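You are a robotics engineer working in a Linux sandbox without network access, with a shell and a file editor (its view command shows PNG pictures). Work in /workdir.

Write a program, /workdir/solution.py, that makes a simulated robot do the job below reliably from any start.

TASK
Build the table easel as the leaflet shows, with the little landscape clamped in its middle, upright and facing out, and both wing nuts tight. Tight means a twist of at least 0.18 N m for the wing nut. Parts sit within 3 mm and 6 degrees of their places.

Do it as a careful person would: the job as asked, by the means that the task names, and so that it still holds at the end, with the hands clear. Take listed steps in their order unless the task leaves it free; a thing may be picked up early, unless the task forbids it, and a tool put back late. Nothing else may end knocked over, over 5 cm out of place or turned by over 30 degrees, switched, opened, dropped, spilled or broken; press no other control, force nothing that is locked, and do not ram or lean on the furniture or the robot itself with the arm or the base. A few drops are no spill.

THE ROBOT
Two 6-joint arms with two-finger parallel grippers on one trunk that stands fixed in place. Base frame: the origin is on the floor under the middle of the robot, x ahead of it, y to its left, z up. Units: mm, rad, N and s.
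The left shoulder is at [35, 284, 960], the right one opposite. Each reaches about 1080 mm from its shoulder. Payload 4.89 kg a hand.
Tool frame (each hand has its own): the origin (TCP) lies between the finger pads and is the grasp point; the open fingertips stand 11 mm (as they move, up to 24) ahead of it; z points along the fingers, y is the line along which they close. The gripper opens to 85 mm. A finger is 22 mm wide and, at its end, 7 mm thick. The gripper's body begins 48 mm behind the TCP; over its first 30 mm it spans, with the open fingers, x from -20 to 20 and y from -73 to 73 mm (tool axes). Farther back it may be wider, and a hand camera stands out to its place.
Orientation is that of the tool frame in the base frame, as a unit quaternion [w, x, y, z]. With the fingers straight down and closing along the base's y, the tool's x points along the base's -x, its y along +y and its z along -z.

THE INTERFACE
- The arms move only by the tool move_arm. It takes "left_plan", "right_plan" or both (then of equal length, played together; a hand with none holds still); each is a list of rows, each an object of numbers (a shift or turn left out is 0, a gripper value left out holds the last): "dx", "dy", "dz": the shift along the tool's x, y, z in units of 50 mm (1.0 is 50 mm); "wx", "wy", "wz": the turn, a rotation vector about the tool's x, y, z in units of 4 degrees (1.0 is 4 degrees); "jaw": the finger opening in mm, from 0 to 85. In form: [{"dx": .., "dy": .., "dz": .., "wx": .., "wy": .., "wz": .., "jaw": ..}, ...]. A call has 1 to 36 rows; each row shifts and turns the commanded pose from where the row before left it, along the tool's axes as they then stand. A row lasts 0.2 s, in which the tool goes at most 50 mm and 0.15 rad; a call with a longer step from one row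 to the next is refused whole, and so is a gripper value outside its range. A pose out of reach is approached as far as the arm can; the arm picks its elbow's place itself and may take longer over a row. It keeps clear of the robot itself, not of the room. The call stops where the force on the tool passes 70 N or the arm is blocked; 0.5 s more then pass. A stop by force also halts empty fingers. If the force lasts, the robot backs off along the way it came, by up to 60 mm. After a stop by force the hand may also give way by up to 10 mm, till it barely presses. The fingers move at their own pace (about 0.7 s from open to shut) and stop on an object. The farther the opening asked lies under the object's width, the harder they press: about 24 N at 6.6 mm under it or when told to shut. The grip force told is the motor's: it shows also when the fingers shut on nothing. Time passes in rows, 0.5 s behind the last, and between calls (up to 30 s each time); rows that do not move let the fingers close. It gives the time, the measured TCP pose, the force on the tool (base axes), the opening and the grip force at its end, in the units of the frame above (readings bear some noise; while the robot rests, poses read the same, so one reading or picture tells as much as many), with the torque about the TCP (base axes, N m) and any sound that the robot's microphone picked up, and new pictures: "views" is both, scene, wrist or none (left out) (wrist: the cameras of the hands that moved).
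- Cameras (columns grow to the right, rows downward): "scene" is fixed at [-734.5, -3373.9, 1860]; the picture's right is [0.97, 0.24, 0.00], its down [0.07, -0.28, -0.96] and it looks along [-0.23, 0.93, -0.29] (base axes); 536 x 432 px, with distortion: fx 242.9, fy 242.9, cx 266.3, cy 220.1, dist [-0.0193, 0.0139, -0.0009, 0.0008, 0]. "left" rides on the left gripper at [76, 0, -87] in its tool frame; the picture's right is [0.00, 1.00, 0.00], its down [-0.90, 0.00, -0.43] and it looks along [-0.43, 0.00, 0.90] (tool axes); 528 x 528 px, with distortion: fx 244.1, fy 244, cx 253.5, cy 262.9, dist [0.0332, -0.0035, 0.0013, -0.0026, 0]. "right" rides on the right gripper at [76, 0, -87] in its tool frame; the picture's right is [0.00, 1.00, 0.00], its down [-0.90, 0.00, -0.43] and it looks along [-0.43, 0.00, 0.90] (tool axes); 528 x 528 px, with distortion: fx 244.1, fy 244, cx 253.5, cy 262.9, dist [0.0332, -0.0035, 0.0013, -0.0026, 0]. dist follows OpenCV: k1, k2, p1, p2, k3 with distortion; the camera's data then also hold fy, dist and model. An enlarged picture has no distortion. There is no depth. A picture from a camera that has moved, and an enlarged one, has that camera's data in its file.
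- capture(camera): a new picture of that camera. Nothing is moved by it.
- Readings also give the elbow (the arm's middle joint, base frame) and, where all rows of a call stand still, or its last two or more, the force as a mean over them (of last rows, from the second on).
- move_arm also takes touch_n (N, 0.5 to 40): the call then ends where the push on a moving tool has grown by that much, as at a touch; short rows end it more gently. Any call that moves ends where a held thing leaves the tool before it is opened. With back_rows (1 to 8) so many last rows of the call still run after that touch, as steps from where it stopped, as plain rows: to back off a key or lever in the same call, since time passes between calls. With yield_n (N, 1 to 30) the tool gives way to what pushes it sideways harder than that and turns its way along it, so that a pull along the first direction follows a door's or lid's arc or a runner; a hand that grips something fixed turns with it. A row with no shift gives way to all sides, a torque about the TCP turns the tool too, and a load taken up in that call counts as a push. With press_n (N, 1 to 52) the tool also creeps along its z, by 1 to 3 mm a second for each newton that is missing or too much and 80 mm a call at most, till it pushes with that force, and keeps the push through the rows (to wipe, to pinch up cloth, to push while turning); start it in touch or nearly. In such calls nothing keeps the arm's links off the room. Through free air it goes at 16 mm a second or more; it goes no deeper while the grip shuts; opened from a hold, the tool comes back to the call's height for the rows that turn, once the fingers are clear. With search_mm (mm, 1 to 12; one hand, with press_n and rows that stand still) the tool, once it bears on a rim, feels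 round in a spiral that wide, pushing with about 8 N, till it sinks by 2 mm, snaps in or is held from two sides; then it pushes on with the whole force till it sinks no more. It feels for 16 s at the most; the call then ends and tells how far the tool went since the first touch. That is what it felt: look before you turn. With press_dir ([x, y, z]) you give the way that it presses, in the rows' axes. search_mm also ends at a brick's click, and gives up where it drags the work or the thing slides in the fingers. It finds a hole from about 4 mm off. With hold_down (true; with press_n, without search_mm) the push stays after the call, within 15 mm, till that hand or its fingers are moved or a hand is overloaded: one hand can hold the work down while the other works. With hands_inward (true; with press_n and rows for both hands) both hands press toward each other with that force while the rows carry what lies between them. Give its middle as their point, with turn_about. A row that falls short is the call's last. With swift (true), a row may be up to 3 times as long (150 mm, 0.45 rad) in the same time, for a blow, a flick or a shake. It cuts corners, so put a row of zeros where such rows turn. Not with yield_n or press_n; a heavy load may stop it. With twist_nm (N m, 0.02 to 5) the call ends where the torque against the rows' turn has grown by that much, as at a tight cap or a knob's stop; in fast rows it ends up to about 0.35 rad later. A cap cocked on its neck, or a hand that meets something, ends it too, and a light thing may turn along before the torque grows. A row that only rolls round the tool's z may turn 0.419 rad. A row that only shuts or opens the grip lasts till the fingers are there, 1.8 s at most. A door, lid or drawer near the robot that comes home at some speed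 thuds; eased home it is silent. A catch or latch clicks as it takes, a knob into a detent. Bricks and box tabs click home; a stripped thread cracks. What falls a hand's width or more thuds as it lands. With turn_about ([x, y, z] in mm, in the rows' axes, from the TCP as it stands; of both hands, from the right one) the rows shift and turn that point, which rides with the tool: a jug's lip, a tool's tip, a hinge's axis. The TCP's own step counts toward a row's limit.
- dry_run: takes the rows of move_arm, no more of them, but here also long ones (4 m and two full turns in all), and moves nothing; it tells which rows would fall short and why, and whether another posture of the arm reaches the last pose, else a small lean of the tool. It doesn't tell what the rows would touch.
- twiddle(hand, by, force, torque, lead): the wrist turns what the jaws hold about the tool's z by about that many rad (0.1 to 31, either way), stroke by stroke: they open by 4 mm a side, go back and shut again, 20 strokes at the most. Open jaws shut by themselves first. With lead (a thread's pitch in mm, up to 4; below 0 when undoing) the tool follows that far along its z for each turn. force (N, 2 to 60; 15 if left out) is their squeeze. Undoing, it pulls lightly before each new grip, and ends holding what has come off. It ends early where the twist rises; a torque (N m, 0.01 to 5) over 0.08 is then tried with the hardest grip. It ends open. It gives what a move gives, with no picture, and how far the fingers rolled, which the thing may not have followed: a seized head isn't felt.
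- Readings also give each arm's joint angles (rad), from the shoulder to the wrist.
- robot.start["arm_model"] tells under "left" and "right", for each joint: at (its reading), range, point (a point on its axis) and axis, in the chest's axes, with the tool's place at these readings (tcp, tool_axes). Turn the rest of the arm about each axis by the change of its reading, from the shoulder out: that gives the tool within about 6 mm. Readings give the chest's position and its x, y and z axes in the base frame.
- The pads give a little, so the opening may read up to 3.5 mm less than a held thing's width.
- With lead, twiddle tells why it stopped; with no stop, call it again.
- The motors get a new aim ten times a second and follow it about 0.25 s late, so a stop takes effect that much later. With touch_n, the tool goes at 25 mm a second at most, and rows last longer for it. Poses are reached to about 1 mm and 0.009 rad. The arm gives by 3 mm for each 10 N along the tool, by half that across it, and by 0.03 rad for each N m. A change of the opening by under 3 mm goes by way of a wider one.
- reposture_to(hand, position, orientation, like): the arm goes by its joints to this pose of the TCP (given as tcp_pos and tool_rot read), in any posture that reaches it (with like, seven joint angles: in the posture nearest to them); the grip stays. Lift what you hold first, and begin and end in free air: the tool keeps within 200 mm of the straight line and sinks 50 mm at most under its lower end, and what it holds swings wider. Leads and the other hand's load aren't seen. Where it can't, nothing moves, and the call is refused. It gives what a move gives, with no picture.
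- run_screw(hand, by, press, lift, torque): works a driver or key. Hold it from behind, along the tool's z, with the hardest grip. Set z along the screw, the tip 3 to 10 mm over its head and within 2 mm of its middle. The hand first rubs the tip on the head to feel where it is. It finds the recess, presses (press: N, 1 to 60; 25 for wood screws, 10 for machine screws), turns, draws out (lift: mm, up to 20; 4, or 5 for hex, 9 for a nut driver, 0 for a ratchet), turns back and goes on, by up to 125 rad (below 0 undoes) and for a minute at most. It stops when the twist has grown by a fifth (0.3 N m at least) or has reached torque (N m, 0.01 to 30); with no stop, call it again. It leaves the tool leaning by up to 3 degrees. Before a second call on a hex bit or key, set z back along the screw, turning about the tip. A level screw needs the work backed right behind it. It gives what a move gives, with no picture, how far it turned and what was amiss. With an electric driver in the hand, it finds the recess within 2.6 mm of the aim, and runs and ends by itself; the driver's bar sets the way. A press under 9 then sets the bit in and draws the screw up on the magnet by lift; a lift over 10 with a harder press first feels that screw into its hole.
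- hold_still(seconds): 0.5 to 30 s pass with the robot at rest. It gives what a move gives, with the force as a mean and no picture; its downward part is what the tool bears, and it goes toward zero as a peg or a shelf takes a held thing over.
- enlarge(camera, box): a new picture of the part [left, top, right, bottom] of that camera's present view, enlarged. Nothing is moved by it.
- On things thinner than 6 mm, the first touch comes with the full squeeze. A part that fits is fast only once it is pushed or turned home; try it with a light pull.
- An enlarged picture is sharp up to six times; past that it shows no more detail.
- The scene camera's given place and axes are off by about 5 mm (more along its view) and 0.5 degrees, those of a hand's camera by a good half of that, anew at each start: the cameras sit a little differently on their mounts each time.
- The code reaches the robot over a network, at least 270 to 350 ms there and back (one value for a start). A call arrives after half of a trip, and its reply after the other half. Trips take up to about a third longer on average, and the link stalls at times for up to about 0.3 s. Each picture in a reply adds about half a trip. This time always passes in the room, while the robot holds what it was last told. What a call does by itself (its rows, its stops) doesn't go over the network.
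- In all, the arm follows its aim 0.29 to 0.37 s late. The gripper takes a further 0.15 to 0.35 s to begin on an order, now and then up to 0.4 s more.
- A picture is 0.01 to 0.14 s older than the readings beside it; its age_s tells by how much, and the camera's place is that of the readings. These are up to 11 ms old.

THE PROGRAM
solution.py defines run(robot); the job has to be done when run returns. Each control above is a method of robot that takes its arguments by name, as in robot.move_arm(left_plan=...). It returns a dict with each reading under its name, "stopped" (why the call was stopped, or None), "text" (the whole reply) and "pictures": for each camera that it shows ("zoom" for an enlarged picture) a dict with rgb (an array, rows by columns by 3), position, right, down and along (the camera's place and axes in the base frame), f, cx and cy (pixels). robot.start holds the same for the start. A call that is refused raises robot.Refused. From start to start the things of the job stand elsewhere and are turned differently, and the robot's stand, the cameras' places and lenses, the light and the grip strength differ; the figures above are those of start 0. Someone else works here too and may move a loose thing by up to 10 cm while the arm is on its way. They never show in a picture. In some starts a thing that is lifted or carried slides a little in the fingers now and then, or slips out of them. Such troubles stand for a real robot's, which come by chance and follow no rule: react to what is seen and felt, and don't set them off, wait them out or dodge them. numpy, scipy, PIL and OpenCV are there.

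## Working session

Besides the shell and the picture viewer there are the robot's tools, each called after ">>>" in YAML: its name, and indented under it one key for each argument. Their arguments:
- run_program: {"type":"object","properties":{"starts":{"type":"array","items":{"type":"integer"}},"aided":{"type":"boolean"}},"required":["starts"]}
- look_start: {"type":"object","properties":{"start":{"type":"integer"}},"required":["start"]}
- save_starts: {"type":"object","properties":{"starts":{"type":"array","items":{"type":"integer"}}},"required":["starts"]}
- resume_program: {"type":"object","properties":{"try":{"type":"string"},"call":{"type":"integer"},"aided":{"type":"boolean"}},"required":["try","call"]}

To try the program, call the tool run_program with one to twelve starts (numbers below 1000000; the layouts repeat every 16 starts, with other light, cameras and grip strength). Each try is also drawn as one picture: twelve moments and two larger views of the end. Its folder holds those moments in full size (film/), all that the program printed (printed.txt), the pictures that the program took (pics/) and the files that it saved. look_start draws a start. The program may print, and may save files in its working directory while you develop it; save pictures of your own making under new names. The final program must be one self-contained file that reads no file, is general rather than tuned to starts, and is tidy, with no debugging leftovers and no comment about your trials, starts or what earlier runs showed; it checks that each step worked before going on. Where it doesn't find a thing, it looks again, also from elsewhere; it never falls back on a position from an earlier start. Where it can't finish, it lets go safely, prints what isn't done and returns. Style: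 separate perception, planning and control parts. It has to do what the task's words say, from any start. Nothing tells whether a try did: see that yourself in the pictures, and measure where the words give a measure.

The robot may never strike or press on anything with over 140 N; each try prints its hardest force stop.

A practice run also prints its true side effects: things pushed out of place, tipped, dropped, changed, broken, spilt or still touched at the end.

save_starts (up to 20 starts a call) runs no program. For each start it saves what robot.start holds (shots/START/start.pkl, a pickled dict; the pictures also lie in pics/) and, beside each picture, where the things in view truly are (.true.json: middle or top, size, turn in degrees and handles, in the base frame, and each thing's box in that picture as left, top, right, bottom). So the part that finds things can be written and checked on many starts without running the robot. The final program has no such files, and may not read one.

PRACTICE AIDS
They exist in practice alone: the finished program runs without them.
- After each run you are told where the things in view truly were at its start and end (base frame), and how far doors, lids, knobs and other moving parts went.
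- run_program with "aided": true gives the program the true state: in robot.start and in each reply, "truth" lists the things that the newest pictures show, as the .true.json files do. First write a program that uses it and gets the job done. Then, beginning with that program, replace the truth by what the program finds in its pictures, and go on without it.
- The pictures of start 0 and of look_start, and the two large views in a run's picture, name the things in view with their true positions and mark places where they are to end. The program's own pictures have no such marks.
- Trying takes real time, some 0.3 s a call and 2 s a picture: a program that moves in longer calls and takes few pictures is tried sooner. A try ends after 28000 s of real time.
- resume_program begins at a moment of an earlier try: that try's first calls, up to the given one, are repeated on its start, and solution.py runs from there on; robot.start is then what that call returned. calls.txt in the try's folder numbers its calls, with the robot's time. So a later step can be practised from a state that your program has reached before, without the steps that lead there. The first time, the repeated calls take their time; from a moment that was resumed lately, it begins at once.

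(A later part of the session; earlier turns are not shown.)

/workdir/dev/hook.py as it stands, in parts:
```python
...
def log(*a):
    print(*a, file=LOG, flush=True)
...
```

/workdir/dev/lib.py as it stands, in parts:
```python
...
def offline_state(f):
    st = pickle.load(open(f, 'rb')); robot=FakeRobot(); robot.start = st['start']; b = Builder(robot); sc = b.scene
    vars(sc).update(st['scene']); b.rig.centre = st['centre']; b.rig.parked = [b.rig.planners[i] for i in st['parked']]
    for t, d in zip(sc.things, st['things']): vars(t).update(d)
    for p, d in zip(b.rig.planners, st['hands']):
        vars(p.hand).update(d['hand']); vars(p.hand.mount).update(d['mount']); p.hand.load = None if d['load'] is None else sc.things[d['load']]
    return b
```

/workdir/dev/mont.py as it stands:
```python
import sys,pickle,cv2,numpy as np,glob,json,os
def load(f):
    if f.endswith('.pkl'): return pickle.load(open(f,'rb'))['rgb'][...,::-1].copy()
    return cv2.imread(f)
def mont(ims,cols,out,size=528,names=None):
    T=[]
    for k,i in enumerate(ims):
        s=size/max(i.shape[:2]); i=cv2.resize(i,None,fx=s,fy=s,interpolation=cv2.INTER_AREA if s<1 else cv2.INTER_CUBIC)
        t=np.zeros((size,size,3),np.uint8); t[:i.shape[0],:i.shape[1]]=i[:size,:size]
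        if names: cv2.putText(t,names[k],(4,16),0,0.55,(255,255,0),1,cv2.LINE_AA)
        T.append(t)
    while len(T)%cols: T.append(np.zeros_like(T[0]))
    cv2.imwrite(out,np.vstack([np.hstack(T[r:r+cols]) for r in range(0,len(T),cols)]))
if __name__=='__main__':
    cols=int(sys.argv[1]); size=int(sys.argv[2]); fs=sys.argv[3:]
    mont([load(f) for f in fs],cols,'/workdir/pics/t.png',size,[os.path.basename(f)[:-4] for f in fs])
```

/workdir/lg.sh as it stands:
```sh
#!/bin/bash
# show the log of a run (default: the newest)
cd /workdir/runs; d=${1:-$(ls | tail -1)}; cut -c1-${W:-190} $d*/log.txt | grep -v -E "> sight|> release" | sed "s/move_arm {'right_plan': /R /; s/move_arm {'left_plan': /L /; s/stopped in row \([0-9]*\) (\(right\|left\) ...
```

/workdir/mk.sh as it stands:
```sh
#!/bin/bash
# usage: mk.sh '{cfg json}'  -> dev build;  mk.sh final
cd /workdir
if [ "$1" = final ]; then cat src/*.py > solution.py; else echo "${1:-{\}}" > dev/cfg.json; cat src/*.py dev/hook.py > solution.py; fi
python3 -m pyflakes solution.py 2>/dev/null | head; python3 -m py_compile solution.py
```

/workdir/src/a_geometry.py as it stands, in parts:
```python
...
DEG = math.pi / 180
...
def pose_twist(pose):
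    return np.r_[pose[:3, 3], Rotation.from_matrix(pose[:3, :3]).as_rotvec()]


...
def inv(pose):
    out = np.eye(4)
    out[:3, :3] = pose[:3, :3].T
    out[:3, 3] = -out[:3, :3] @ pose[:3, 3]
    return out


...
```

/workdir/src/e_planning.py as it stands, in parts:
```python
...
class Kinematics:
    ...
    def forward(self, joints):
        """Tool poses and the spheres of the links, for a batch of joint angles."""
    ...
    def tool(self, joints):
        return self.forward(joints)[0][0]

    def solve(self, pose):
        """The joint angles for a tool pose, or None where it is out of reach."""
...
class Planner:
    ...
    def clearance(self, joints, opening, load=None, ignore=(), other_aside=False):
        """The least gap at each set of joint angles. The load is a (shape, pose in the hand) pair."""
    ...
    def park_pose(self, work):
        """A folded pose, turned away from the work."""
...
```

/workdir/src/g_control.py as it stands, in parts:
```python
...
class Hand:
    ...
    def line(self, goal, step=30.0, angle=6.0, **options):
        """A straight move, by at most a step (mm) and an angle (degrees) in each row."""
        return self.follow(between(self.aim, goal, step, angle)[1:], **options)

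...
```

```bash
cd /workdir && W=230 ./lg.sh 017_start1 | sed -n '/> mount nut/,$p' | sed 's/truth wing nut {centre://; s/foot_top_z//; s/tilt//' | grep -v -E "729.0\]|R 1\} \[0|L 1\} \[0" | awk '{k=$1$2$3$4$5; if(!(/^ *\[/ && k==last)) print; if(/^ *\[/) last=k}' | cut -c1-175 | head -130
```

```text
> mount nut
< next_carry cpu 2 nut right cost 0.4 slant 0 open 31.0 
> approach nut
 #142 t406 R 27} [31.0] tcp [693.2 -270.3 789.3] F [-0.3 -0.2 -0.2] T [1. -1. 5.] gap 30.8 
 fit nut moved [0.2 -0.3 0. 0. 0. 0.7] agree 0.89 vs truth [-0.2 -0.2 1. ] yaw -0.5  0.0/0
> take nut
 #144 t408 R 1} tcp [694.4 -272.4 783.1] F [-0.8 0.2 0.5] T [-2. 1. -1.] gap 30.8 
 #145 t410 R 10, touch_n: 5.0} tcp [692.3 -273.2 745.6] F [-0.1 -0.2 -0.8] T [-1. -2. 0.] gap 30.8 
 #147 t414 R 6} tcp [692. -274. 786.2] F [-0.5 -0.1 -0.2] T [2. 0. 3.] gap 15.0 
> insert
 #148 t423 R 36} tcp [697.6 26.8 1127.7] F [-0.4 -0.3 0. ] T [-1. 0. -1.] gap 15.0 
 #149 t427 R 15} tcp [632.8 70.3 1023.2] F [-0.4 0.7 -0.1] T [-3. -3. 0.] gap 15.0 
 fit nut moved [0. 0.6 0.3 0.1 -0.3 -0. ] agree 0.90 vs truth [-0.5 0. 1.1] yaw 0.3  0.6/1
 fit base moved [-0.3 -0.1 0. 0. 0. -0. ] agree 0.87 vs truth [-0.3 -0.3 0.7] yaw -0.4  0.0/0
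 fit rail moved [0.2 0. 0.1 0.1 -0. 0. ] agree 0.84 vs truth [0.4 -0.5 0.7] yaw 0.0  0.1/0
 fit upright moved [0. 0. -0. -0.1 -0.1 0. ] agree 0.26 vs truth [1. 0.4 0.6] yaw -0.4  0.1/0
 fit upright moved [0. 0. 0. -0.5 0.2 0.1] agree 0.51 vs truth [0.3 -0.5 0.7] yaw -0.3  0.2/0
 #152 t430 R 1} tcp [632.2 69.8 1023.1] F [0.3 -0.2 -0.2] T [0. 0. 0.] gap 15.0 
> screw
 #153 t433 R 9, touch_n: 2.0} tcp [631. 69.9 1016.4] F [-0.1 0.7 -0.2] T [-2. 0. -2.] gap 15.0 row9: TOUCH 
 #154 t436 R 15, twist_nm: 0.12} tcp [631.2 69.3 1015.6] F [-0.5 -0.2 0.8] T [-5. 3. 1.] gap 15.0 
  [631.0, 68.0, 1000.0], yaw: 71.0, : 1, : [990.0, 1009.0]}
 #156 t440 R 10} [52.0] tcp [631.2 70.1 1014.9] F [-1.1 -0.7 0. ] T [3. 4. -1.] gap 52.2 
  [630.0, 69.0, 1000.0], yaw: 71.0, : 0, : [990.0, 1009.0]}
 #159 t446 R 9, twist_nm: 0.12} tcp [630.9 69.7 1014. ] F [-0.2 -0.6 1.7] T [-5. 0. 1.] gap 15.0 
  [631.0, 71.0, 999.0], yaw: -109.0, : 0, : [990.0, 1009.0]}
 #161 t450 R 10} [52.0] tcp [630.7 69.4 1014.3] F [-1. 0.6 0.1] T [-1. -2. 1.] gap 51.8 
  [630.0, 70.0, 999.0], yaw: -109.0, : 0, : [990.0, 1009.0]}
 #164 t454 R 9, twist_nm: 0.12} tcp [630.7 69.8 1013.9] F [0.6 0. -0.3] T [-1. -1. 4.] gap 14.9 
  [630.0, 69.0, 999.0], yaw: 72.0, : 0, : [989.0, 1008.0]}
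 #166 t458 R 10} [52.0] tcp [630.4 69.9 1014. ] F [1. 0.6 -0.3] T [-4. -4. -1.] gap 51.9 
 #169 t464 R 9, twist_nm: 0.12} tcp [630.6 69.9 1013.4] F [0.4 1.1 2.6] T [0. 1. 3.] gap 14.6 
  [631.0, 70.0, 998.0], yaw: -108.0, : 0, : [989.0, 1008.0]}
 #171 t468 R 10} [52.0] tcp [630.8 69.3 1012.3] F [1. -0.3 -0.4] T [0. 0. 2.] gap 52.2 
  [630.0, 70.0, 998.0], yaw: -107.0, : 0, : [989.0, 1008.0]}
 #174 t473 R 9, twist_nm: 0.12} tcp [631.3 69.5 1011.9] F [0.2 0.5 1.2] T [-5. 6. 3.] gap 15.0 
  [631.0, 69.0, 998.0], yaw: 73.0, : 0, : [988.0, 1007.0]}
 #176 t477 R 10} [52.0] tcp [631.3 69.1 1011.5] F [-0.8 0.3 -0.7] T [5. 2. 2.] gap 51.9 
  [630.0, 69.0, 998.0], yaw: 73.0, : 0, : [988.0, 1007.0]}
 #179 t482 R 9, twist_nm: 0.12} tcp [631.2 69.7 1010.5] F [-0.9 1. -0.4] T [-1. 4. 1.] gap 15.0 
  [631.0, 70.0, 997.0], yaw: -106.0, : 0, : [988.0, 1007.0]}
 #181 t486 R 10} [52.0] tcp [631.1 69.9 1010.7] F [-0.5 -0.9 0.9] T [-1. -1. 3.] gap 52.2 
  [630.0, 70.0, 997.0], yaw: -106.0, : 0, : [988.0, 1007.0]}
 #184 t491 R 9, twist_nm: 0.12} tcp [632.2 69.2 1010.1] F [-0.5 1.7 3.4] T [-3. 9. 4.] gap 14.9 
  [632.0, 69.0, 997.0], yaw: 75.0, : 0, : [987.0, 1006.0]}
 #186 t495 R 10} [52.0] tcp [631.4 69.7 1009. ] F [1.4 0.7 -0.2] T [0. -2. -3.] gap 51.5 
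  [630.0, 69.0, 997.0], yaw: 75.0, : 0, : [987.0, 1006.0]}
 #189 t500 R 9, twist_nm: 0.12} tcp [631.4 70. 1009.2] F [-0.5 0.1 2.5] T [-1. -2. 3.] gap 14.2 
  [631.0, 71.0, 996.0], yaw: -89.0, : 0, : [987.0, 1006.0]}
 #191 t504 R 10} [52.0] tcp [631.7 69.8 1009. ] F [-0.1 0.5 -0.1] T [-1. 2. 3.] gap 51.8 
  [631.0, 70.0, 996.0], yaw: -89.0, : 0, : [987.0, 1006.0]}
 #194 t509 R 9, twist_nm: 0.12} tcp [630.9 69.8 1009.3] F [0.5 0.5 0.9] T [1. -6. -2.] gap 14.0 row5: the torque grew by the amount asked; the commanded pose is now the measur
 EXTRA {row5: the torque grew by the amount asked; the commanded pose is now the measured one}
  [631.0, 70.0, 996.0], yaw: -159.0, : 0, : [986.0, 1006.0]}
 #196 t515 R 29, twist_nm: 0.1} tcp [631.6 70.3 1009.3] F [-1.4 0.1 -0.4] T [1. 3. -1.] gap 14.0 row22: the torque grew by the amount asked; the commanded pose is now the me
 EXTRA {row22: the torque grew by the amount asked; the commanded pose is now the measured one}
 #197 t516 hold_still {seconds: 0.6} tcp [631.5 70.3 1009.3] F [0.1 0.5 0.5] T [-1. 1. -1.] gap 14.0 
  [631.0, 70.0, 996.0], yaw: -179.0, : 0, : [986.0, 1005.0]}
 #199 t519 R 29, twist_nm: 0.1} tcp [632. 70. 1009.2] F [-0.7 1.2 -0.5] T [-1. -1. -2.] gap 14.0 row4: the torque grew by the amount asked; the commanded pose is now the mea
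 EXTRA {row4: the torque grew by the amount asked; the commanded pose is now the measured one}
 #200 t520 hold_still {seconds: 0.6} tcp [632. 70.1 1009.2] F [0. 0.3 -1.3] T [0. -1. -4.] gap 14.0 
  [632.0, 70.0, 996.0], yaw: 178.0, : 0, : [986.0, 1005.0]}
 #202 t525 R 29, twist_nm: 0.1} tcp [632.2 70. 1009.2] F [0.4 0.6 -0.4] T [-3. -1. -1.] gap 14.0 row11: the torque grew by the amount asked; the commanded pose is now the me
 EXTRA {row11: the torque grew by the amount asked; the commanded pose is now the measured one}
 #203 t526 hold_still {seconds: 0.6} tcp [632.1 70.1 1009.2] F [-0.7 1.2 -0.5] T [3. 5. 0.] gap 14.0 
  [632.0, 70.0, 996.0], yaw: 169.0, : 0, : [986.0, 1005.0]}
 #205 t528 R 1} [52.0] tcp [632.1 70.1 1009.2] F [0.5 0.6 -0.1] T [2. 3. 1.] gap 52.1 
 #206 t530 R 6} tcp [632.1 70. 1053.8] F [-1.1 -0.1 0.3] T [1. -1. 1.] gap 52.1 
STATE 206
> mount nut
< next_carry cpu 1 nut left cost 3.0 slant 0 open 31.0 
 #207 t538 R 25} tcp [349.5 -651.3 1145.7] F [0.5 0.8 0.2] T [-3. 0. 1.] gap 52.1 
 #208 t543 L 19} tcp [504.4 314.1 1054.1] F [0.2 1.1 1. ] T [3. -1. -2.] gap 85.0 
 #211 t548 L 13} tcp [659.7 21.2 1045.9] F [0.1 0.6 -0.6] T [-4. -5. 0.] gap 85.0 
 #214 t554 L 21} tcp [675. 28.7 1050.7] F [0.1 0.1 -1.4] T [-3. -2. -2.] gap 85.0 
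 #217 t561 L 21} tcp [663.4 34.8 1049. ] F [-1.3 -0.2 0. ] T [-4. 1. -3.] gap 85.0 
 #220 t566 L 18} tcp [490.4 -72.8 953.7] F [-0.1 -1.1 -0.1] T [-5. -1. 0.] gap 85.0 
< calibrate cpu 4 
> approach nut
 #223 t578 L 36} [31.0] tcp [825.1 73.1 848.6] F [0. 0. 1.] T [2. -6. 2.] gap 30.9 
 #224 t580 L 2} tcp [827.4 73.5 791.2] F [-0.5 -0.3 0.2] T [0. -3. 0.] gap 30.9 
 fit nut moved [0.4 -0.7 0. 0. 0. 0.9] agree 0.91 vs truth [0.5 -0.6 1. ] yaw -0.1  0.0/0
> take nut
 #226 t582 L 1} tcp [828.2 74.4 783.7] F [-0.8 -0.4 0.2] T [-1. -3. 3.] gap 30.9 
 #227 t584 L 10, touch_n: 5.0} tcp [828.9 74.8 747.3] F [0.6 0.1 -0.2] T [1. -3. 0.] gap 30.9 
 #229 t588 L 5} tcp [827.7 73.4 786.9] F [0.6 -0.4 0.6] T [1. 2. 2.] gap 14.7 
> insert
 #230 t597 L 36} tcp [772.6 19.8 991. ] F [0. -0.6 -1. ] T [2. 3. 1.] gap 14.7 
 #231 t604 L 31} tcp [704.7 -13.9 1025. ] F [-0.5 -0.7 0.8] T [1. 1. 0.] gap 14.7 
 fit nut moved [0.1 0.2 0.1 0. -0.2 -0.7] agree 0.88 vs truth [0.2 -1.5 -0.1] yaw -0.2  0.6/1
 fit base moved [0.6 -0.1 -0. 0. 0. 0.1] agree 0.76 vs truth [-0.1 -1.2 0.5] yaw -0.1  0.0/0
 fit rail moved [-0.3 -2.2 0. 0.1 -0. -1.1] agree 0.95 vs truth [-0.3 -1.6 0.5] yaw 0.3  0.2/0
 fit upright moved [0. 0. 0. 0. -0. 0.] agree 0.00 vs truth [0. -0.7 0.4] yaw 0.9  0.1/0
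 fit upright moved [-0. 0. -0. -0.2 -0.3 0. ] agree 0.17 vs truth [0.9 -2.1 0.5] yaw 0.0  0.6/0
 #234 t607 L 1} tcp [703. -16. 1025.3] F [-0.6 -0.1 0. ] T [1. 2. 0.] gap 14.7 
> screw
 #235 t610 L 10, touch_n: 2.0} tcp [702.5 -18.5 1020.1] F [-0.6 -0.2 1.2] T [2. -6. 1.] gap 14.7 row9: TOUCH 
 #236 t614 L 15, twist_nm: 0.12} tcp [702.4 -18.1 1020. ] F [-0.3 0.5 6.1] T [2. 0. 2.] gap 14.7 
  [701.0, -18.0, 1002.0], yaw: 10.0, : 0, : [993.0, 1012.0]}
  [632.0, 71.0, 996.0], yaw: 169.0, : 0, : [986.0, 1005.0]}
 #238 t618 L 10} [52.0] tcp [701.8 -18.7 1018.5] F [0.1 -1.1 0.6] T [4. -1. -3.] gap 52.1 heard: thud, thud, thud
 EXTRA {heard: thud, thud, thud}
  [452.0, -470.0, 7.0], yaw: 116.0, : 90, : [-5.0, 20.0]}
  [630.0, 70.0, 996.0], yaw: 169.0, : 0, : [986.0, 1005.0]}
 #241 t624 L 9, twist_nm: 0.12} tcp [702.9 -17.4 1018. ] F [-0.2 -1. 0. ] T [2. 1. -1.] gap 0.0 
  [452.0, -470.0, 7.0], yaw: 116.0, : 90, : [-5.0, 20.0]}
  [630.0, 70.0, 996.0], yaw: 169.0, : 0, : [986.0, 1005.0]}
 #243 t628 L 10} [52.0] tcp [703.9 -17.7 1017.2] F [-0.2 -0.1 -0.8] T [-1. -1. -2.] gap 51.7 
  [452.0, -470.0, 7.0], yaw: 116.0, : 90, : [-5.0, 20.0]}
  [630.0, 70.0, 996.0], yaw: 169.0, : 0, : [986.0, 1005.0]}
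 #246 t633 L 9, twist_nm: 0.12} tcp [703.2 -18.4 1016.8] F [0.4 0.2 1.3] T [-2. -3. -3.] gap 0.0 
  [452.0, -470.0, 7.0], yaw: 116.0, : 90, : [-5.0, 20.0]}
  [630.0, 69.0, 996.0], yaw: 169.0, : 0, : [986.0, 1005.0]}
 #248 t636 L 10} [52.0] tcp [703.1 -18.3 1017.2] F [0.5 0.2 -1. ] T [0. -1. 2.] gap 52.0 
  [452.0, -470.0, 7.0], yaw: 116.0, : 90, : [-5.0, 20.0]}
  [630.0, 69.0, 996.0], yaw: 169.0, : 0, : [986.0, 1005.0]}
 #251 t642 L 9, twist_nm: 0.12} tcp [701.9 -18.5 1016.9] F [0.5 0.9 3.1] T [1. 3. 0.] gap 0.0 
  [452.0, -470.0, 7.0], yaw: 116.0, : 90, : [-5.0, 20.0]}
  [631.0, 70.0, 996.0], yaw: 169.0, : 0, : [986.0, 1005.0]}
 #253 t646 L 10} [52.0] tcp [703.2 -18.4 1015.4] F [0.1 0.4 -0.6] T [-2. 1. 0.] gap 51.9 
  [452.0, -470.0, 7.0], yaw: 116.0, : 90, : [-5.0, 20.0]}
  [630.0, 70.0, 996.0], yaw: 169.0, : 0, : [986.0, 1005.0]}
 #256 t651 L 9, twist_nm: 0.12} tcp [702.6 -17.9 1016.8] F [-0.8 0.8 8.6] T [10. 2. 4.] gap 0.2 
  [452.0, -470.0, 7.0], yaw: 116.0, : 90, : [-5.0, 20.0]}
  [631.0, 70.0, 996.0], yaw: 169.0, : 0, : [986.0, 1005.0]}
 #258 t656 L 10} [52.0] tcp [702.9 -18.5 1014.7] F [-0.4 0.2 0.3] T [0. -4. 1.] gap 51.5 
  [452.0, -470.0, 7.0], yaw: 116.0, : 90, : [-5.0, 20.0]}
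  [630.0, 70.0, 996.0], yaw: 169.0, : 0, : [986.0, 1005.0]}
 #261 t661 L 9, twist_nm: 0.12} tcp [702. -18.2 1016.9] F [-1.8 0.5 8.3] T [4. -2. 3.] gap 0.0 
  [452.0, -470.0, 7.0], yaw: 116.0, : 90, : [-5.0, 20.0]}
```

```bash
cd /workdir && W=230 ./lg.sh 017_start2 | sed -n '/> take upright/,$p' | cut -c1-170 | head -40; python3 dev/mont.py 2 640 runs/017_start0/ov_055_0.jpg runs/017_start0/ov_055_1.jpg $(ls runs/017_start2/ov_* | tail -2)
```

```text
> take upright
 #46 t168 L 1} tcp [405.4 -228.3 767.7] F [0.8 0.3 0.1] T [-1. 4. 2.] gap 36.1 
 #47 t171 L 10, touch_n: 5.0} tcp [377. -232.3 743.9] F [-0.6 0.8 0.5] T [2. 1. -1.] gap 36.1 
 #48 t173 L 1} [0.0] tcp [376.3 -232. 743.9] F [0.1 0.4 -0.8] T [-3. 0. 1.] gap 19.9 
 #49 t175 L 6} tcp [376.7 -232.3 784.1] F [0.1 1. -0.7] T [1. 0. -1.] gap 19.9 
> insert
 #50 t182 L 26} tcp [496.4 -399.4 872.2] F [0.7 0.2 -1.2] T [2. -1. -3.] gap 19.9 
 fit upright moved [0.8 -0.7 0.9 -0.1 -0. 0. ] agree 0.93 vs truth [0.6 0.2 1. ] yaw 0.2 tilt 13.6/14
 fit base moved [0.4 -0.6 -0. 0. 0. -0. ] agree 0.96 vs truth [-0.6 0.5 2.5] yaw 0.5 tilt 0.0/0
 #53 t184 L 1} tcp [493.6 -400.4 870.4] F [-0.4 -0.1 -0.4] T [0. 0. -2.] gap 19.9 
 #54 t189 L 20, touch_n: 10.0} tcp [485.9 -406. 864.4] F [0.3 0.4 2.6] T [5. -1. 2.] gap 19.9 
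 #55 t192 L 10, touch_n: 8.0} tcp [486. -406. 864.4] F [0. 0.8 2.4] T [1. -1. -2.] gap 19.9 
ast):
 File "solution.py", line 2055, in run
 else: b.build()
 ~~~~~~~^^
 File "solution.py", line 1951, in build
 self.mount(kind)
 ~~~~~~~~~~^^^^^^
 File "solution.py", line 2047, in mount
 save_state(self); return _mount(self, *a)
 ~~~~~~^^^^^^^^^^
 File "solution.py", line 2015, in g
 try: r = f(*a, **k)
 ~^^^^^^^^^
 File "solution.py", line 1942, in mount
 return self.insert(carry)
 ~~~~~~~~~~~^^^^^^^
 File "solution.py", line 2015, in g
 try: r = f(*a, **k)
 ~^^^^^^^^^
 File "solution.py", line 1896, in insert
 raise Trouble(f"the {kind} sticks")
<run_path>.Trouble: the upright sticks

STATE 55
```

View /workdir/pics/t.png

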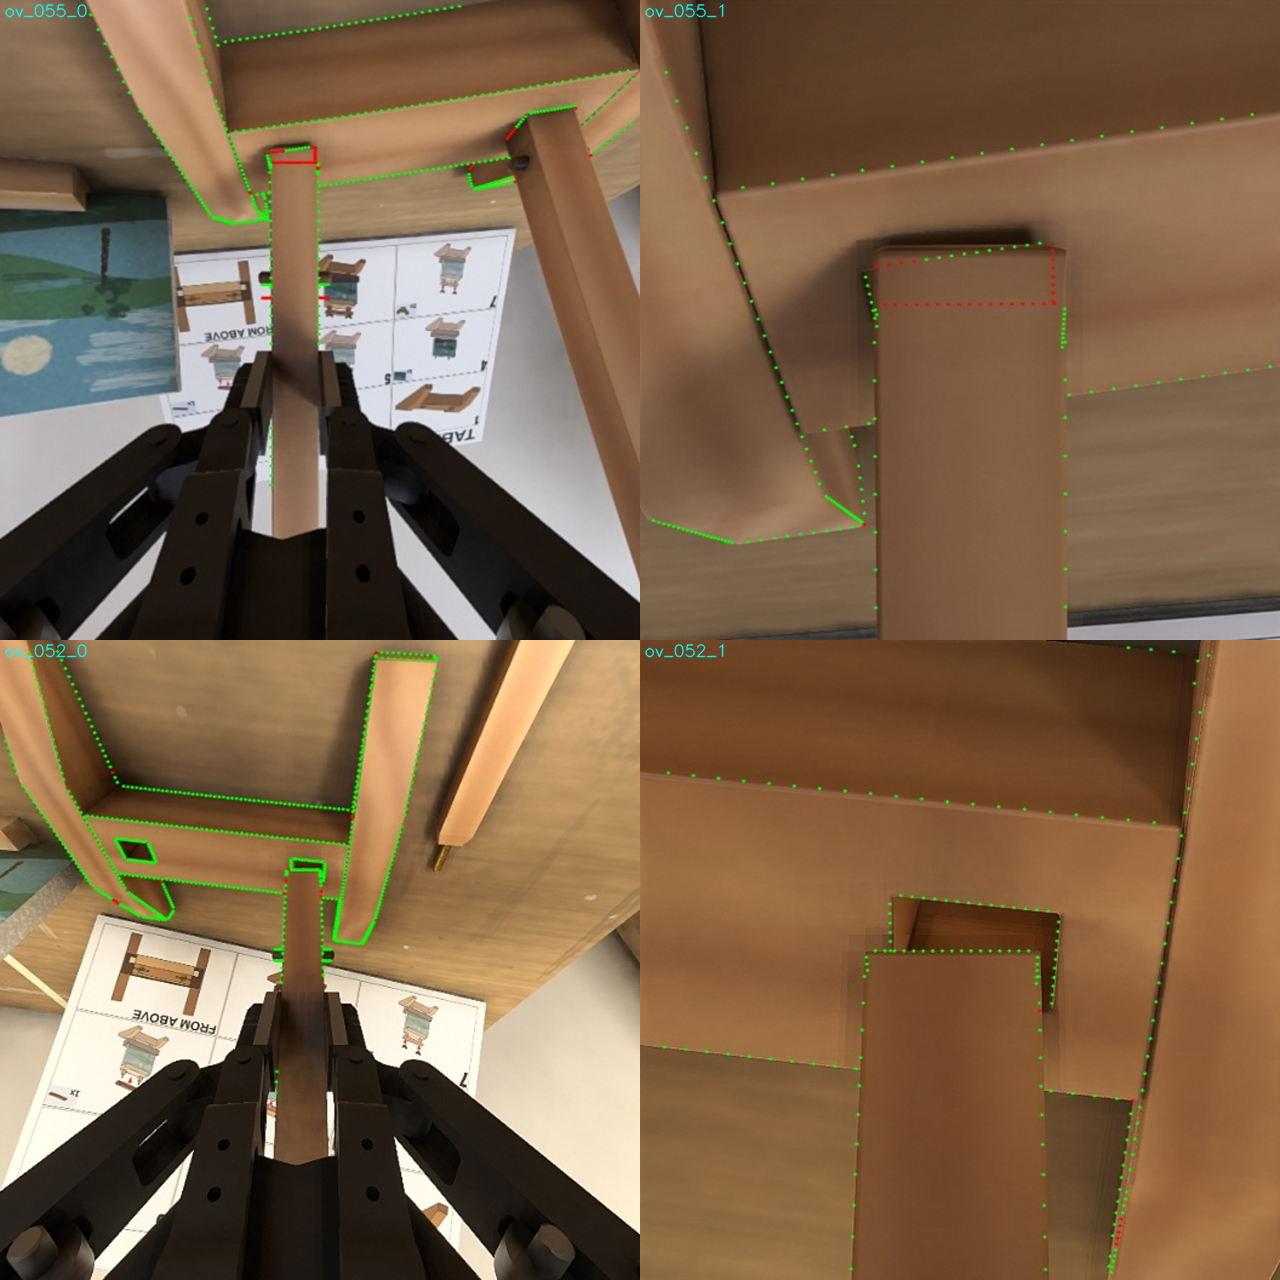

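```bash
cd /workdir && tail -22 runs/017_start2/log.txt | cut -c1-400 | head -12; cat > dev/t1.py <<'EOF'
exec(open('/workdir/dev/lib.py').read())
b=offline_state('/workdir/runs/017_start2/state_55.pkl'); sc=b.scene
pl=b.rig.planners[0]; h=pl.hand
print(h.joints, pl.arm.solve(h.tool), pl.arm.solve(h.aim)); print(h.tool, h.aim); print(pl.arm.limits.T)
print(b.rig.planners[1].hand.joints, b.rig.planners[1].hand.tool[:3,3])
print(pl.clearance(h.joints[None],20))
poses,trunk,fore,wrist=pl.arm.forward(h.joints); print(trunk[0],fore[0],wrist[0])
EOF
python3 dev/t1.py; ls runs/017_start2/film
```

```text
    else: b.build()
          ~~~~~~~^^
  File "solution.py", line 1951, in build
    self.mount(kind)
    ~~~~~~~~~~^^^^^^
  File "solution.py", line 2047, in mount
    save_state(self); return _mount(self, *a)
                             ~~~~~~^^^^^^^^^^
  File "solution.py", line 2015, in g
    try: r = f(*a, **k)
             ~^^^^^^^^^
  File "solution.py", line 1942, in mount
[1.08 1.15 0.69 2.18 2.08 1.03] [1.08 1.15 0.69 2.18 2.08 1.03] [1.1  1.19 0.67 2.19 2.13 1.03]
[[  -0.82   -0.02    0.57  486.  ]
 [  -0.04    1.     -0.02 -406.  ]
 [  -0.57   -0.04   -0.82  864.4 ]
 [   0.      0.      0.      1.  ]] [[  -0.8    -0.02    0.6   481.  ]
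 [  -0.03    1.      0.   -410.16]
 [  -0.6    -0.02   -0.8   844.2 ]
 [   0.      0.      0.      1.  ]]
[[-2.93 -1.62  0.22 -1.11  0.35 -3.01]
 [ 2.93  1.91  2.82  4.72  2.79  3.01]]
[-1.31 -0.35  1.85  1.5   1.57  0.  ] [ 278.9 -718.  1146.2]
[-8.24]
[[  60.    420.2   830.2    68.  ]
 [  60.    420.2   895.2    68.  ]
 [  60.    420.2   960.2    68.  ]
 [ -61.65  355.04  960.2    60.  ]
 [ -31.15  298.11  989.33   60.  ]
 [  -0.66  241.19 1018.46   60.  ]
 [  29.83  184.27 1047.59   60.  ]
 [  60.32  127.35 1076.72   60.  ]
 [  90.82   70.43 1105.86   60.  ]
 [ 121.31   13.51 1134.99   60.  ]
 [ 242.95   78.68 1134.99   62.  ]
 [ 181.25   45.62 1134.99   62.  ]] [[ 242.95   78.68 1134.99   46.  ]
 [ 265.26   37.04 1121.96   46.  ]
 [ 287.56   -4.59 1108.92   46.  ]
 [ 309.86  -46.23 1095.89   46.  ]
 [ 332.17  -87.86 1082.86   46.  ]
 [ 354.47 -129.49 1069.83   46.  ]
 [ 376.77 -171.13 1056.8    46.  ]
 [ 399.08 -212.76 1043.77   46.  ]
 [ 421.38 -254.4  1030.74   46.  ]] [[ 434.6  -247.31 1030.74   46.  ]
 [ 390.82 -270.77 1030.74   46.  ]
 [ 347.03 -294.23 1030.74   46.  ]
 [ 303.24 -317.68 1030.74   46.  ]
 [ 294.33 -301.04 1024.14   46.  ]
 [ 312.16 -334.32 1037.33   46.  ]
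 [ 329.99 -367.61 1050.52   46.  ]
 [ 347.82 -400.9  1063.7    46.  ]
 [ 336.45 -400.47 1080.15   45.  ]
 [ 367.72 -401.64 1034.92   45.  ]]
00_0s.png
01_9s.png
02_31s.png
03_36s.png
04_69s.png
05_90s.png
06_101s.png
07_146s.png
08_154s.png
09_167s.png
10_192s.png
11_192s.png
```

View /workdir/runs/017_start2/film.png

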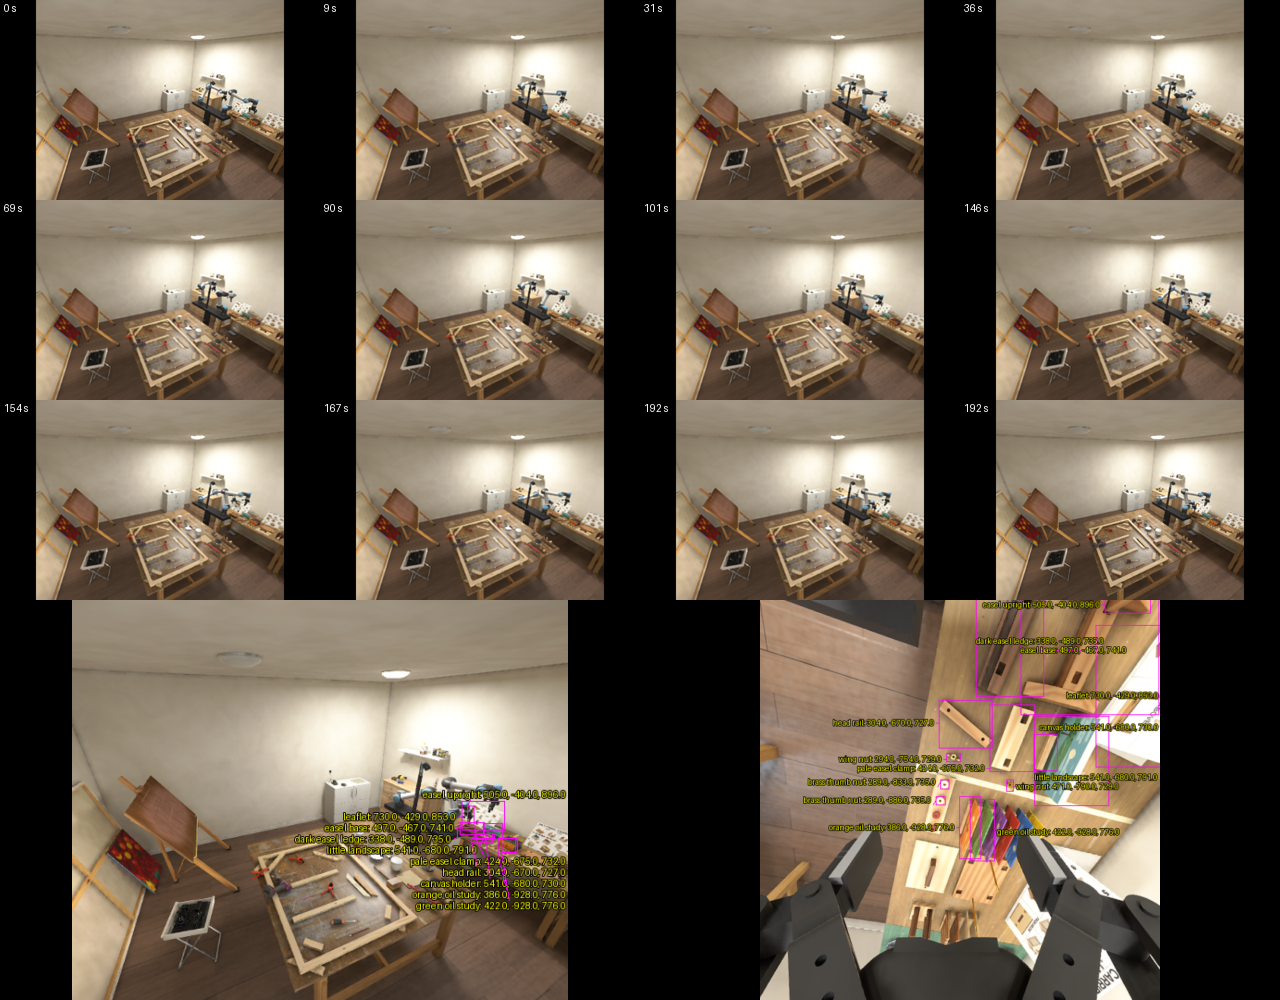

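```bash
cd /workdir && cat > dev/x.py <<'EOF'
def rows_of(path):
    steps = np.array([pose_twist(inv(a) @ b) for a, b in zip(path, path[1:])])
    return [dict(zip(("dx", "dy", "dz", "wx", "wy", "wz"), row)) for row in (steps / np.repeat([50, 4 * DEG], 3)).round(6).tolist()]
np.set_printoptions(precision=2)
L,R=b.rig.planners
b.scene.headroom=900
R.hand.line(R.park_pose(np.array([450,-500,1000.])))
for pl in (L,):
  h=pl.hand
  for q2,q3 in ((1.19,0.67),(0.8,1.0),(0.4,1.3),(1.4,0.4),(0.0,1.6)):
    a=np.array([0.7,q2,q3,q2+q3+0.3,2.1,1.0]); c=a.copy(); c[0]=1.6
    Q=np.vstack([np.linspace(h.joints,a,6)[1:],np.linspace(a,c,31)[1:]])
    r=robot.r.dry_run(**{h.side+'_plan':rows_of([h.aim]+list(pl.arm.forward(Q)[0]))})
    log(q2,q3,{k:v for k,v in r.items() if k!='pictures'})
EOF
./mk.sh '{"script":"/workdir/dev/x.py"}'
```

```text
(no output)
```

>>> run_program:
  starts: [2]
  aided: true

```text
start 2: the program ran to its end; ended at 5 s after 6 calls; force stops 0; side effects: none; picture: runs/018_start2/film.png
truly, at the start (base frame, mm): easel base middle [497.0, -467.0, 741.0], turned -89.0 degrees; easel upright middle [374.0, -327.0, 727.0], turned -89.0 degrees; easel upright middle [409.0, -229.0, 727.0], turned -85.0 degrees; dark easel ledge middle [338.0, -489.0, 735.0], turned -96.0 degrees; little landscape middle [541.0, -680.0, 791.0], turned -86.0 degrees; pale easel clamp middle [424.0, -675.0, 732.0], turned -90.0 degrees; head rail middle [304.0, -670.0, 727.0], turned 158.0 degrees; wing nut middle [294.0, -754.0, 729.0], turned 170.0 degrees; wing nut middle [471.0, -790.0, 729.0], turned -48.0 degrees; fibre washer middle [289.0, -938.0, 739.0], turned -90.0 degrees; orange oil study middle [386.0, -928.0, 776.0], turned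 -90.0 degrees; brass thumb nut middle [289.0, -886.0, 735.0], turned -90.0 degrees; fibre washer middle [289.0, -988.0, 739.0], turned -90.0 degrees; brass thumb nut middle [289.0, -833.0, 735.0], turned -90.0 degrees; fittings board middle [289.0, -913.0, 728.0], turned -90.0 degrees; green oil study middle [422.0, -928.0, 776.0], turned -90.0 degrees
truly, at the end (base frame, mm): easel base middle [497.0, -467.0, 741.0], turned -89.0 degrees; easel upright middle [374.0, -327.0, 727.0], turned -89.0 degrees; easel upright middle [409.0, -229.0, 727.0], turned -85.0 degrees; dark easel ledge middle [338.0, -489.0, 735.0], turned -96.0 degrees; little landscape middle [541.0, -680.0, 791.0], turned -86.0 degrees; pale easel clamp middle [424.0, -675.0, 732.0], turned -90.0 degrees; head rail middle [304.0, -670.0, 727.0], turned 158.0 degrees; wing nut middle [294.0, -754.0, 729.0], turned 170.0 degrees; wing nut middle [471.0, -790.0, 729.0], turned -48.0 degrees; brass thumb nut middle [289.0, -833.0, 735.0], turned -90.0 degrees; orange oil study middle [386.0, -928.0, 776.0], turned -90.0 degrees; brass thumb nut middle [289.0, -886.0, 735.0], turned -90.0 degrees; green oil study middle [422.0, -928.0, 776.0], turned -90.0 degrees
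calls 1 cpu 1 real 9
```

```bash
cd /workdir && cut -c1-1500 runs/$(ls runs | tail -1)/log.txt
```

```text
  #1 t4 move_arm {'right_plan': 13}  tcp [ 277.9 -719.3 1145.2] F [-0.9  0.9 -0.1] T [-3.  1.  2.] gap 85.0  
1.19 0.67 {'stopped': None, 'text': 'left hand would fall short: row 18, 19, 20, 21, 22, 23, 24, 25, 26, 27, 28, 29, 30, 31, 32, 33, 34, 35 (row 18: the arm would meet the other arm; short by 13.0 mm and 0.017 rad; no clear posture reaches the last pose from here)', 'left hand would fall short': 'row 18, 19, 20, 21, 22, 23, 24, 25, 26, 27, 28, 29, 30, 31, 32, 33, 34, 35 (row 18: the arm would meet the other arm; short by 13.0 mm and 0.017 rad; no clear posture reaches the last pose from here)', 'truth': [{'name': 'easel base', 'centre': [497.0, -467.0, 741.0], 'size': [208.0, 180.0, 42.0], 'yaw': -89.0, 'tilt': 0, 'foot_top_z': [720.0, 762.0]}, {'name': 'easel upright', 'centre': [374.0, -327.0, 727.0], 'size': [32.0, 14.0, 267.0], 'yaw': -89.0, 'tilt': 90, 'foot_top_z': [720.0, 734.0]}, {'name': 'easel upright', 'centre': [409.0, -229.0, 727.0], 'size': [32.0, 14.0, 267.0], 'yaw': -85.0, 'tilt': 90, 'foot_top_z': [720.0, 734.0]}, {'name': 'dark easel ledge', 'centre': [338.0, -489.0, 735.0], 'size': [200.0, 53.0, 30.0], 'yaw': -96.0, 'tilt': 0, 'foot_top_z': [720.0, 750.0]}, {'name': 'little landscape', 'centre': [541.0, -680.0, 791.0], 'size': [180.0, 16.0, 130.0], 'yaw': -86.0, 'tilt': 0, 'foot_top_z': [726.0, 856.0]}, {'name': 'pale easel clamp', 'centre': [424.0, -675.0, 732.0], 'size': [150.0, 53.0, 24.0], 'yaw': -90.0, 'tilt': 0, 'foot_top_z': [720.0, 744.0]}, {'name': 'head rail', 'centre': [304.0, -670.0, 727.0], 'size': [150.0, 24.0, 14.0], 'yaw': 158.0, 'tilt': 0, 
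0.8 1.0 {'stopped': None, 'text': 'left hand would fall short: row 19, 20, 21, 22, 23, 24, 25, 26, 27, 28, 29, 30, 31, 32, 33, 34, 35 (row 19: the arm would meet the other arm; short by 9.0 mm and 0.017 rad; no clear posture reaches the last pose from here)', 'left hand would fall short': 'row 19, 20, 21, 22, 23, 24, 25, 26, 27, 28, 29, 30, 31, 32, 33, 34, 35 (row 19: the arm would meet the other arm; short by 9.0 mm and 0.017 rad; no clear posture reaches the last pose from here)', 'truth': [{'name': 'easel base', 'centre': [497.0, -467.0, 741.0], 'size': [208.0, 180.0, 42.0], 'yaw': -89.0, 'tilt': 0, 'foot_top_z': [720.0, 762.0]}, {'name': 'easel upright', 'centre': [374.0, -327.0, 727.0], 'size': [32.0, 14.0, 267.0], 'yaw': -89.0, 'tilt': 90, 'foot_top_z': [720.0, 734.0]}, {'name': 'easel upright', 'centre': [409.0, -229.0, 727.0], 'size': [32.0, 14.0, 267.0], 'yaw': -85.0, 'tilt': 90, 'foot_top_z': [720.0, 734.0]}, {'name': 'dark easel ledge', 'centre': [338.0, -489.0, 735.0], 'size': [200.0, 53.0, 30.0], 'yaw': -96.0, 'tilt': 0, 'foot_top_z': [720.0, 750.0]}, {'name': 'little landscape', 'centre': [541.0, -680.0, 791.0], 'size': [180.0, 16.0, 130.0], 'yaw': -86.0, 'tilt': 0, 'foot_top_z': [726.0, 856.0]}, {'name': 'pale easel clamp', 'centre': [424.0, -675.0, 732.0], 'size': [150.0, 53.0, 24.0], 'yaw': -90.0, 'tilt': 0, 'foot_top_z': [720.0, 744.0]}, {'name': 'head rail', 'centre': [304.0, -670.0, 727.0], 'size': [150.0, 24.0, 14.0], 'yaw': 158.0, 'tilt': 0, 'foot_top_z'
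0.4 1.3 {'stopped': None, 'text': 'left hand would fall short: row 15, 16, 17, 18, 19, 20, 21, 22, 23, 24, 25, 26, 27, 28, 29, 30, 31, 32, 33, 34, 35 (row 15: the arm would meet the other arm; short by 16.0 mm and 0.017 rad; another posture of the arm reaches the last pose)', 'left hand would fall short': 'row 15, 16, 17, 18, 19, 20, 21, 22, 23, 24, 25, 26, 27, 28, 29, 30, 31, 32, 33, 34, 35 (row 15: the arm would meet the other arm; short by 16.0 mm and 0.017 rad; another posture of the arm reaches the last pose)', 'truth': [{'name': 'easel base', 'centre': [497.0, -467.0, 741.0], 'size': [208.0, 180.0, 42.0], 'yaw': -89.0, 'tilt': 0, 'foot_top_z': [720.0, 762.0]}, {'name': 'easel upright', 'centre': [374.0, -327.0, 727.0], 'size': [32.0, 14.0, 267.0], 'yaw': -89.0, 'tilt': 90, 'foot_top_z': [720.0, 734.0]}, {'name': 'easel upright', 'centre': [409.0, -229.0, 727.0], 'size': [32.0, 14.0, 267.0], 'yaw': -85.0, 'tilt': 90, 'foot_top_z': [720.0, 734.0]}, {'name': 'dark easel ledge', 'centre': [338.0, -489.0, 735.0], 'size': [200.0, 53.0, 30.0], 'yaw': -96.0, 'tilt': 0, 'foot_top_z': [720.0, 750.0]}, {'name': 'little landscape', 'centre': [541.0, -680.0, 791.0], 'size': [180.0, 16.0, 130.0], 'yaw': -86.0, 'tilt': 0, 'foot_top_z': [726.0, 856.0]}, {'name': 'pale easel clamp', 'centre': [424.0, -675.0, 732.0], 'size': [150.0, 53.0, 24.0], 'yaw': -90.0, 'tilt': 0, 'foot_top_z': [720.0, 744.0]}, {'name': 'head rail', 'centre': [304.0, -670.0, 727.0], 'size': [150.0, 24.0, 14.0], 'ya
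1.4 0.4 {'stopped': None, 'text': 'left hand would fall short: row 19, 20, 21, 22, 23, 24, 25, 26, 27, 28, 29, 30, 31, 32, 33, 34, 35 (row 19: the arm would meet the other arm; short by 25.0 mm and 0.035 rad; no clear posture reaches the last pose from here)', 'left hand would fall short': 'row 19, 20, 21, 22, 23, 24, 25, 26, 27, 28, 29, 30, 31, 32, 33, 34, 35 (row 19: the arm would meet the other arm; short by 25.0 mm and 0.035 rad; no clear posture reaches the last pose from here)', 'truth': [{'name': 'easel base', 'centre': [497.0, -467.0, 741.0], 'size': [208.0, 180.0, 42.0], 'yaw': -89.0, 'tilt': 0, 'foot_top_z': [720.0, 762.0]}, {'name': 'easel upright', 'centre': [374.0, -327.0, 727.0], 'size': [32.0, 14.0, 267.0], 'yaw': -89.0, 'tilt': 90, 'foot_top_z': [720.0, 734.0]}, {'name': 'easel upright', 'centre': [409.0, -229.0, 727.0], 'size': [32.0, 14.0, 267.0], 'yaw': -85.0, 'tilt': 90, 'foot_top_z': [720.0, 734.0]}, {'name': 'dark easel ledge', 'centre': [338.0, -489.0, 735.0], 'size': [200.0, 53.0, 30.0], 'yaw': -96.0, 'tilt': 0, 'foot_top_z': [720.0, 750.0]}, {'name': 'little landscape', 'centre': [541.0, -680.0, 791.0], 'size': [180.0, 16.0, 130.0], 'yaw': -86.0, 'tilt': 0, 'foot_top_z': [726.0, 856.0]}, {'name': 'pale easel clamp', 'centre': [424.0, -675.0, 732.0], 'size': [150.0, 53.0, 24.0], 'yaw': -90.0, 'tilt': 0, 'foot_top_z': [720.0, 744.0]}, {'name': 'head rail', 'centre': [304.0, -670.0, 727.0], 'size': [150.0, 24.0, 14.0], 'yaw': 158.0, 'tilt': 0, 'foot_top_
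0.0 1.6 {'stopped': None, 'text': "left hand would fall short: row 30, 31, 32, 33, 34, 35 (row 30: the arm would meet the robot's body; short by 9.0 mm and 0.017 rad; no clear posture reaches the last pose from here; it does with the tool turned by [0.035, -0.244, 0.105] rad about the base axes)", 'left hand would fall short': "row 30, 31, 32, 33, 34, 35 (row 30: the arm would meet the robot's body; short by 9.0 mm and 0.017 rad; no clear posture reaches the last pose from here; it does with the tool turned by [0.035, -0.244, 0.105] rad about the base axes)", 'truth': [{'name': 'easel base', 'centre': [497.0, -467.0, 741.0], 'size': [208.0, 180.0, 42.0], 'yaw': -89.0, 'tilt': 0, 'foot_top_z': [720.0, 762.0]}, {'name': 'easel upright', 'centre': [374.0, -327.0, 727.0], 'size': [32.0, 14.0, 267.0], 'yaw': -89.0, 'tilt': 90, 'foot_top_z': [720.0, 734.0]}, {'name': 'easel upright', 'centre': [409.0, -229.0, 727.0], 'size': [32.0, 14.0, 267.0], 'yaw': -85.0, 'tilt': 90, 'foot_top_z': [720.0, 734.0]}, {'name': 'dark easel ledge', 'centre': [338.0, -489.0, 735.0], 'size': [200.0, 53.0, 30.0], 'yaw': -96.0, 'tilt': 0, 'foot_top_z': [720.0, 750.0]}, {'name': 'little landscape', 'centre': [541.0, -680.0, 791.0], 'size': [180.0, 16.0, 130.0], 'yaw': -86.0, 'tilt': 0, 'foot_top_z': [726.0, 856.0]}, {'name': 'pale easel clamp', 'centre': [424.0, -675.0, 732.0], 'size': [150.0, 53.0, 24.0], 'yaw': -90.0, 'tilt': 0, 'foot_top_z': [720.0, 744.0]}, {'name': 'head rail', 'centre': [304.0, -670
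STATE 1
```

```bash
cd /workdir && python3 dev/mont.py 2 640 runs/017_start1/ov_151_1.jpg runs/017_start1/ov_233_1.jpg runs/017_start4/ov_166_0.jpg runs/017_start4/ov_166_1.jpg; ls runs/017_start1/pics | head -80 | tr '\n' ' '
```

```text
000_left.json 000_left.png 000_right.json 000_right.png 000_scene.json 000_scene.png 004_right.json 004_right.png 006_right.json 006_right.png 009_right.json 009_right.png 013_right.json 013_right.png 016_right.json 016_right.png 018_right.json 018_right.png 022_right.json 022_right.png 023_zoom.json 023_zoom.png 026_right.json 026_right.png 027_zoom.json 027_zoom.png 031_right.json 031_right.png 032_zoom.json 032_zoom.png 035_right.json 035_right.png 036_zoom.json 036_zoom.png 039_right.json 039_right.png 040_zoom.json 040_zoom.png 043_zoom.json 043_zoom.png 051_right.json 051_right.png 052_zoom.json 052_zoom.png 062_right.json 062_right.png 065_zoom.json 065_zoom.png 072_right.json 072_right.png 073_zoom.json 073_zoom.png 082_right.json 082_right.png 085_zoom.json 085_zoom.png 092_right.json 092_right.png 093_zoom.json 093_zoom.png 104_right.json 104_right.png 106_zoom.json 106_zoom.png 108_right.json 108_right.png 111_right.json 111_right.png 113_zoom.json 113_zoom.png 121_right.json 121_right.png 122_zoom.json 122_zoom.png 131_right.json 131_right.png 133_zoom.json 133_zoom.png 141_right.json 141_right.png 
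```

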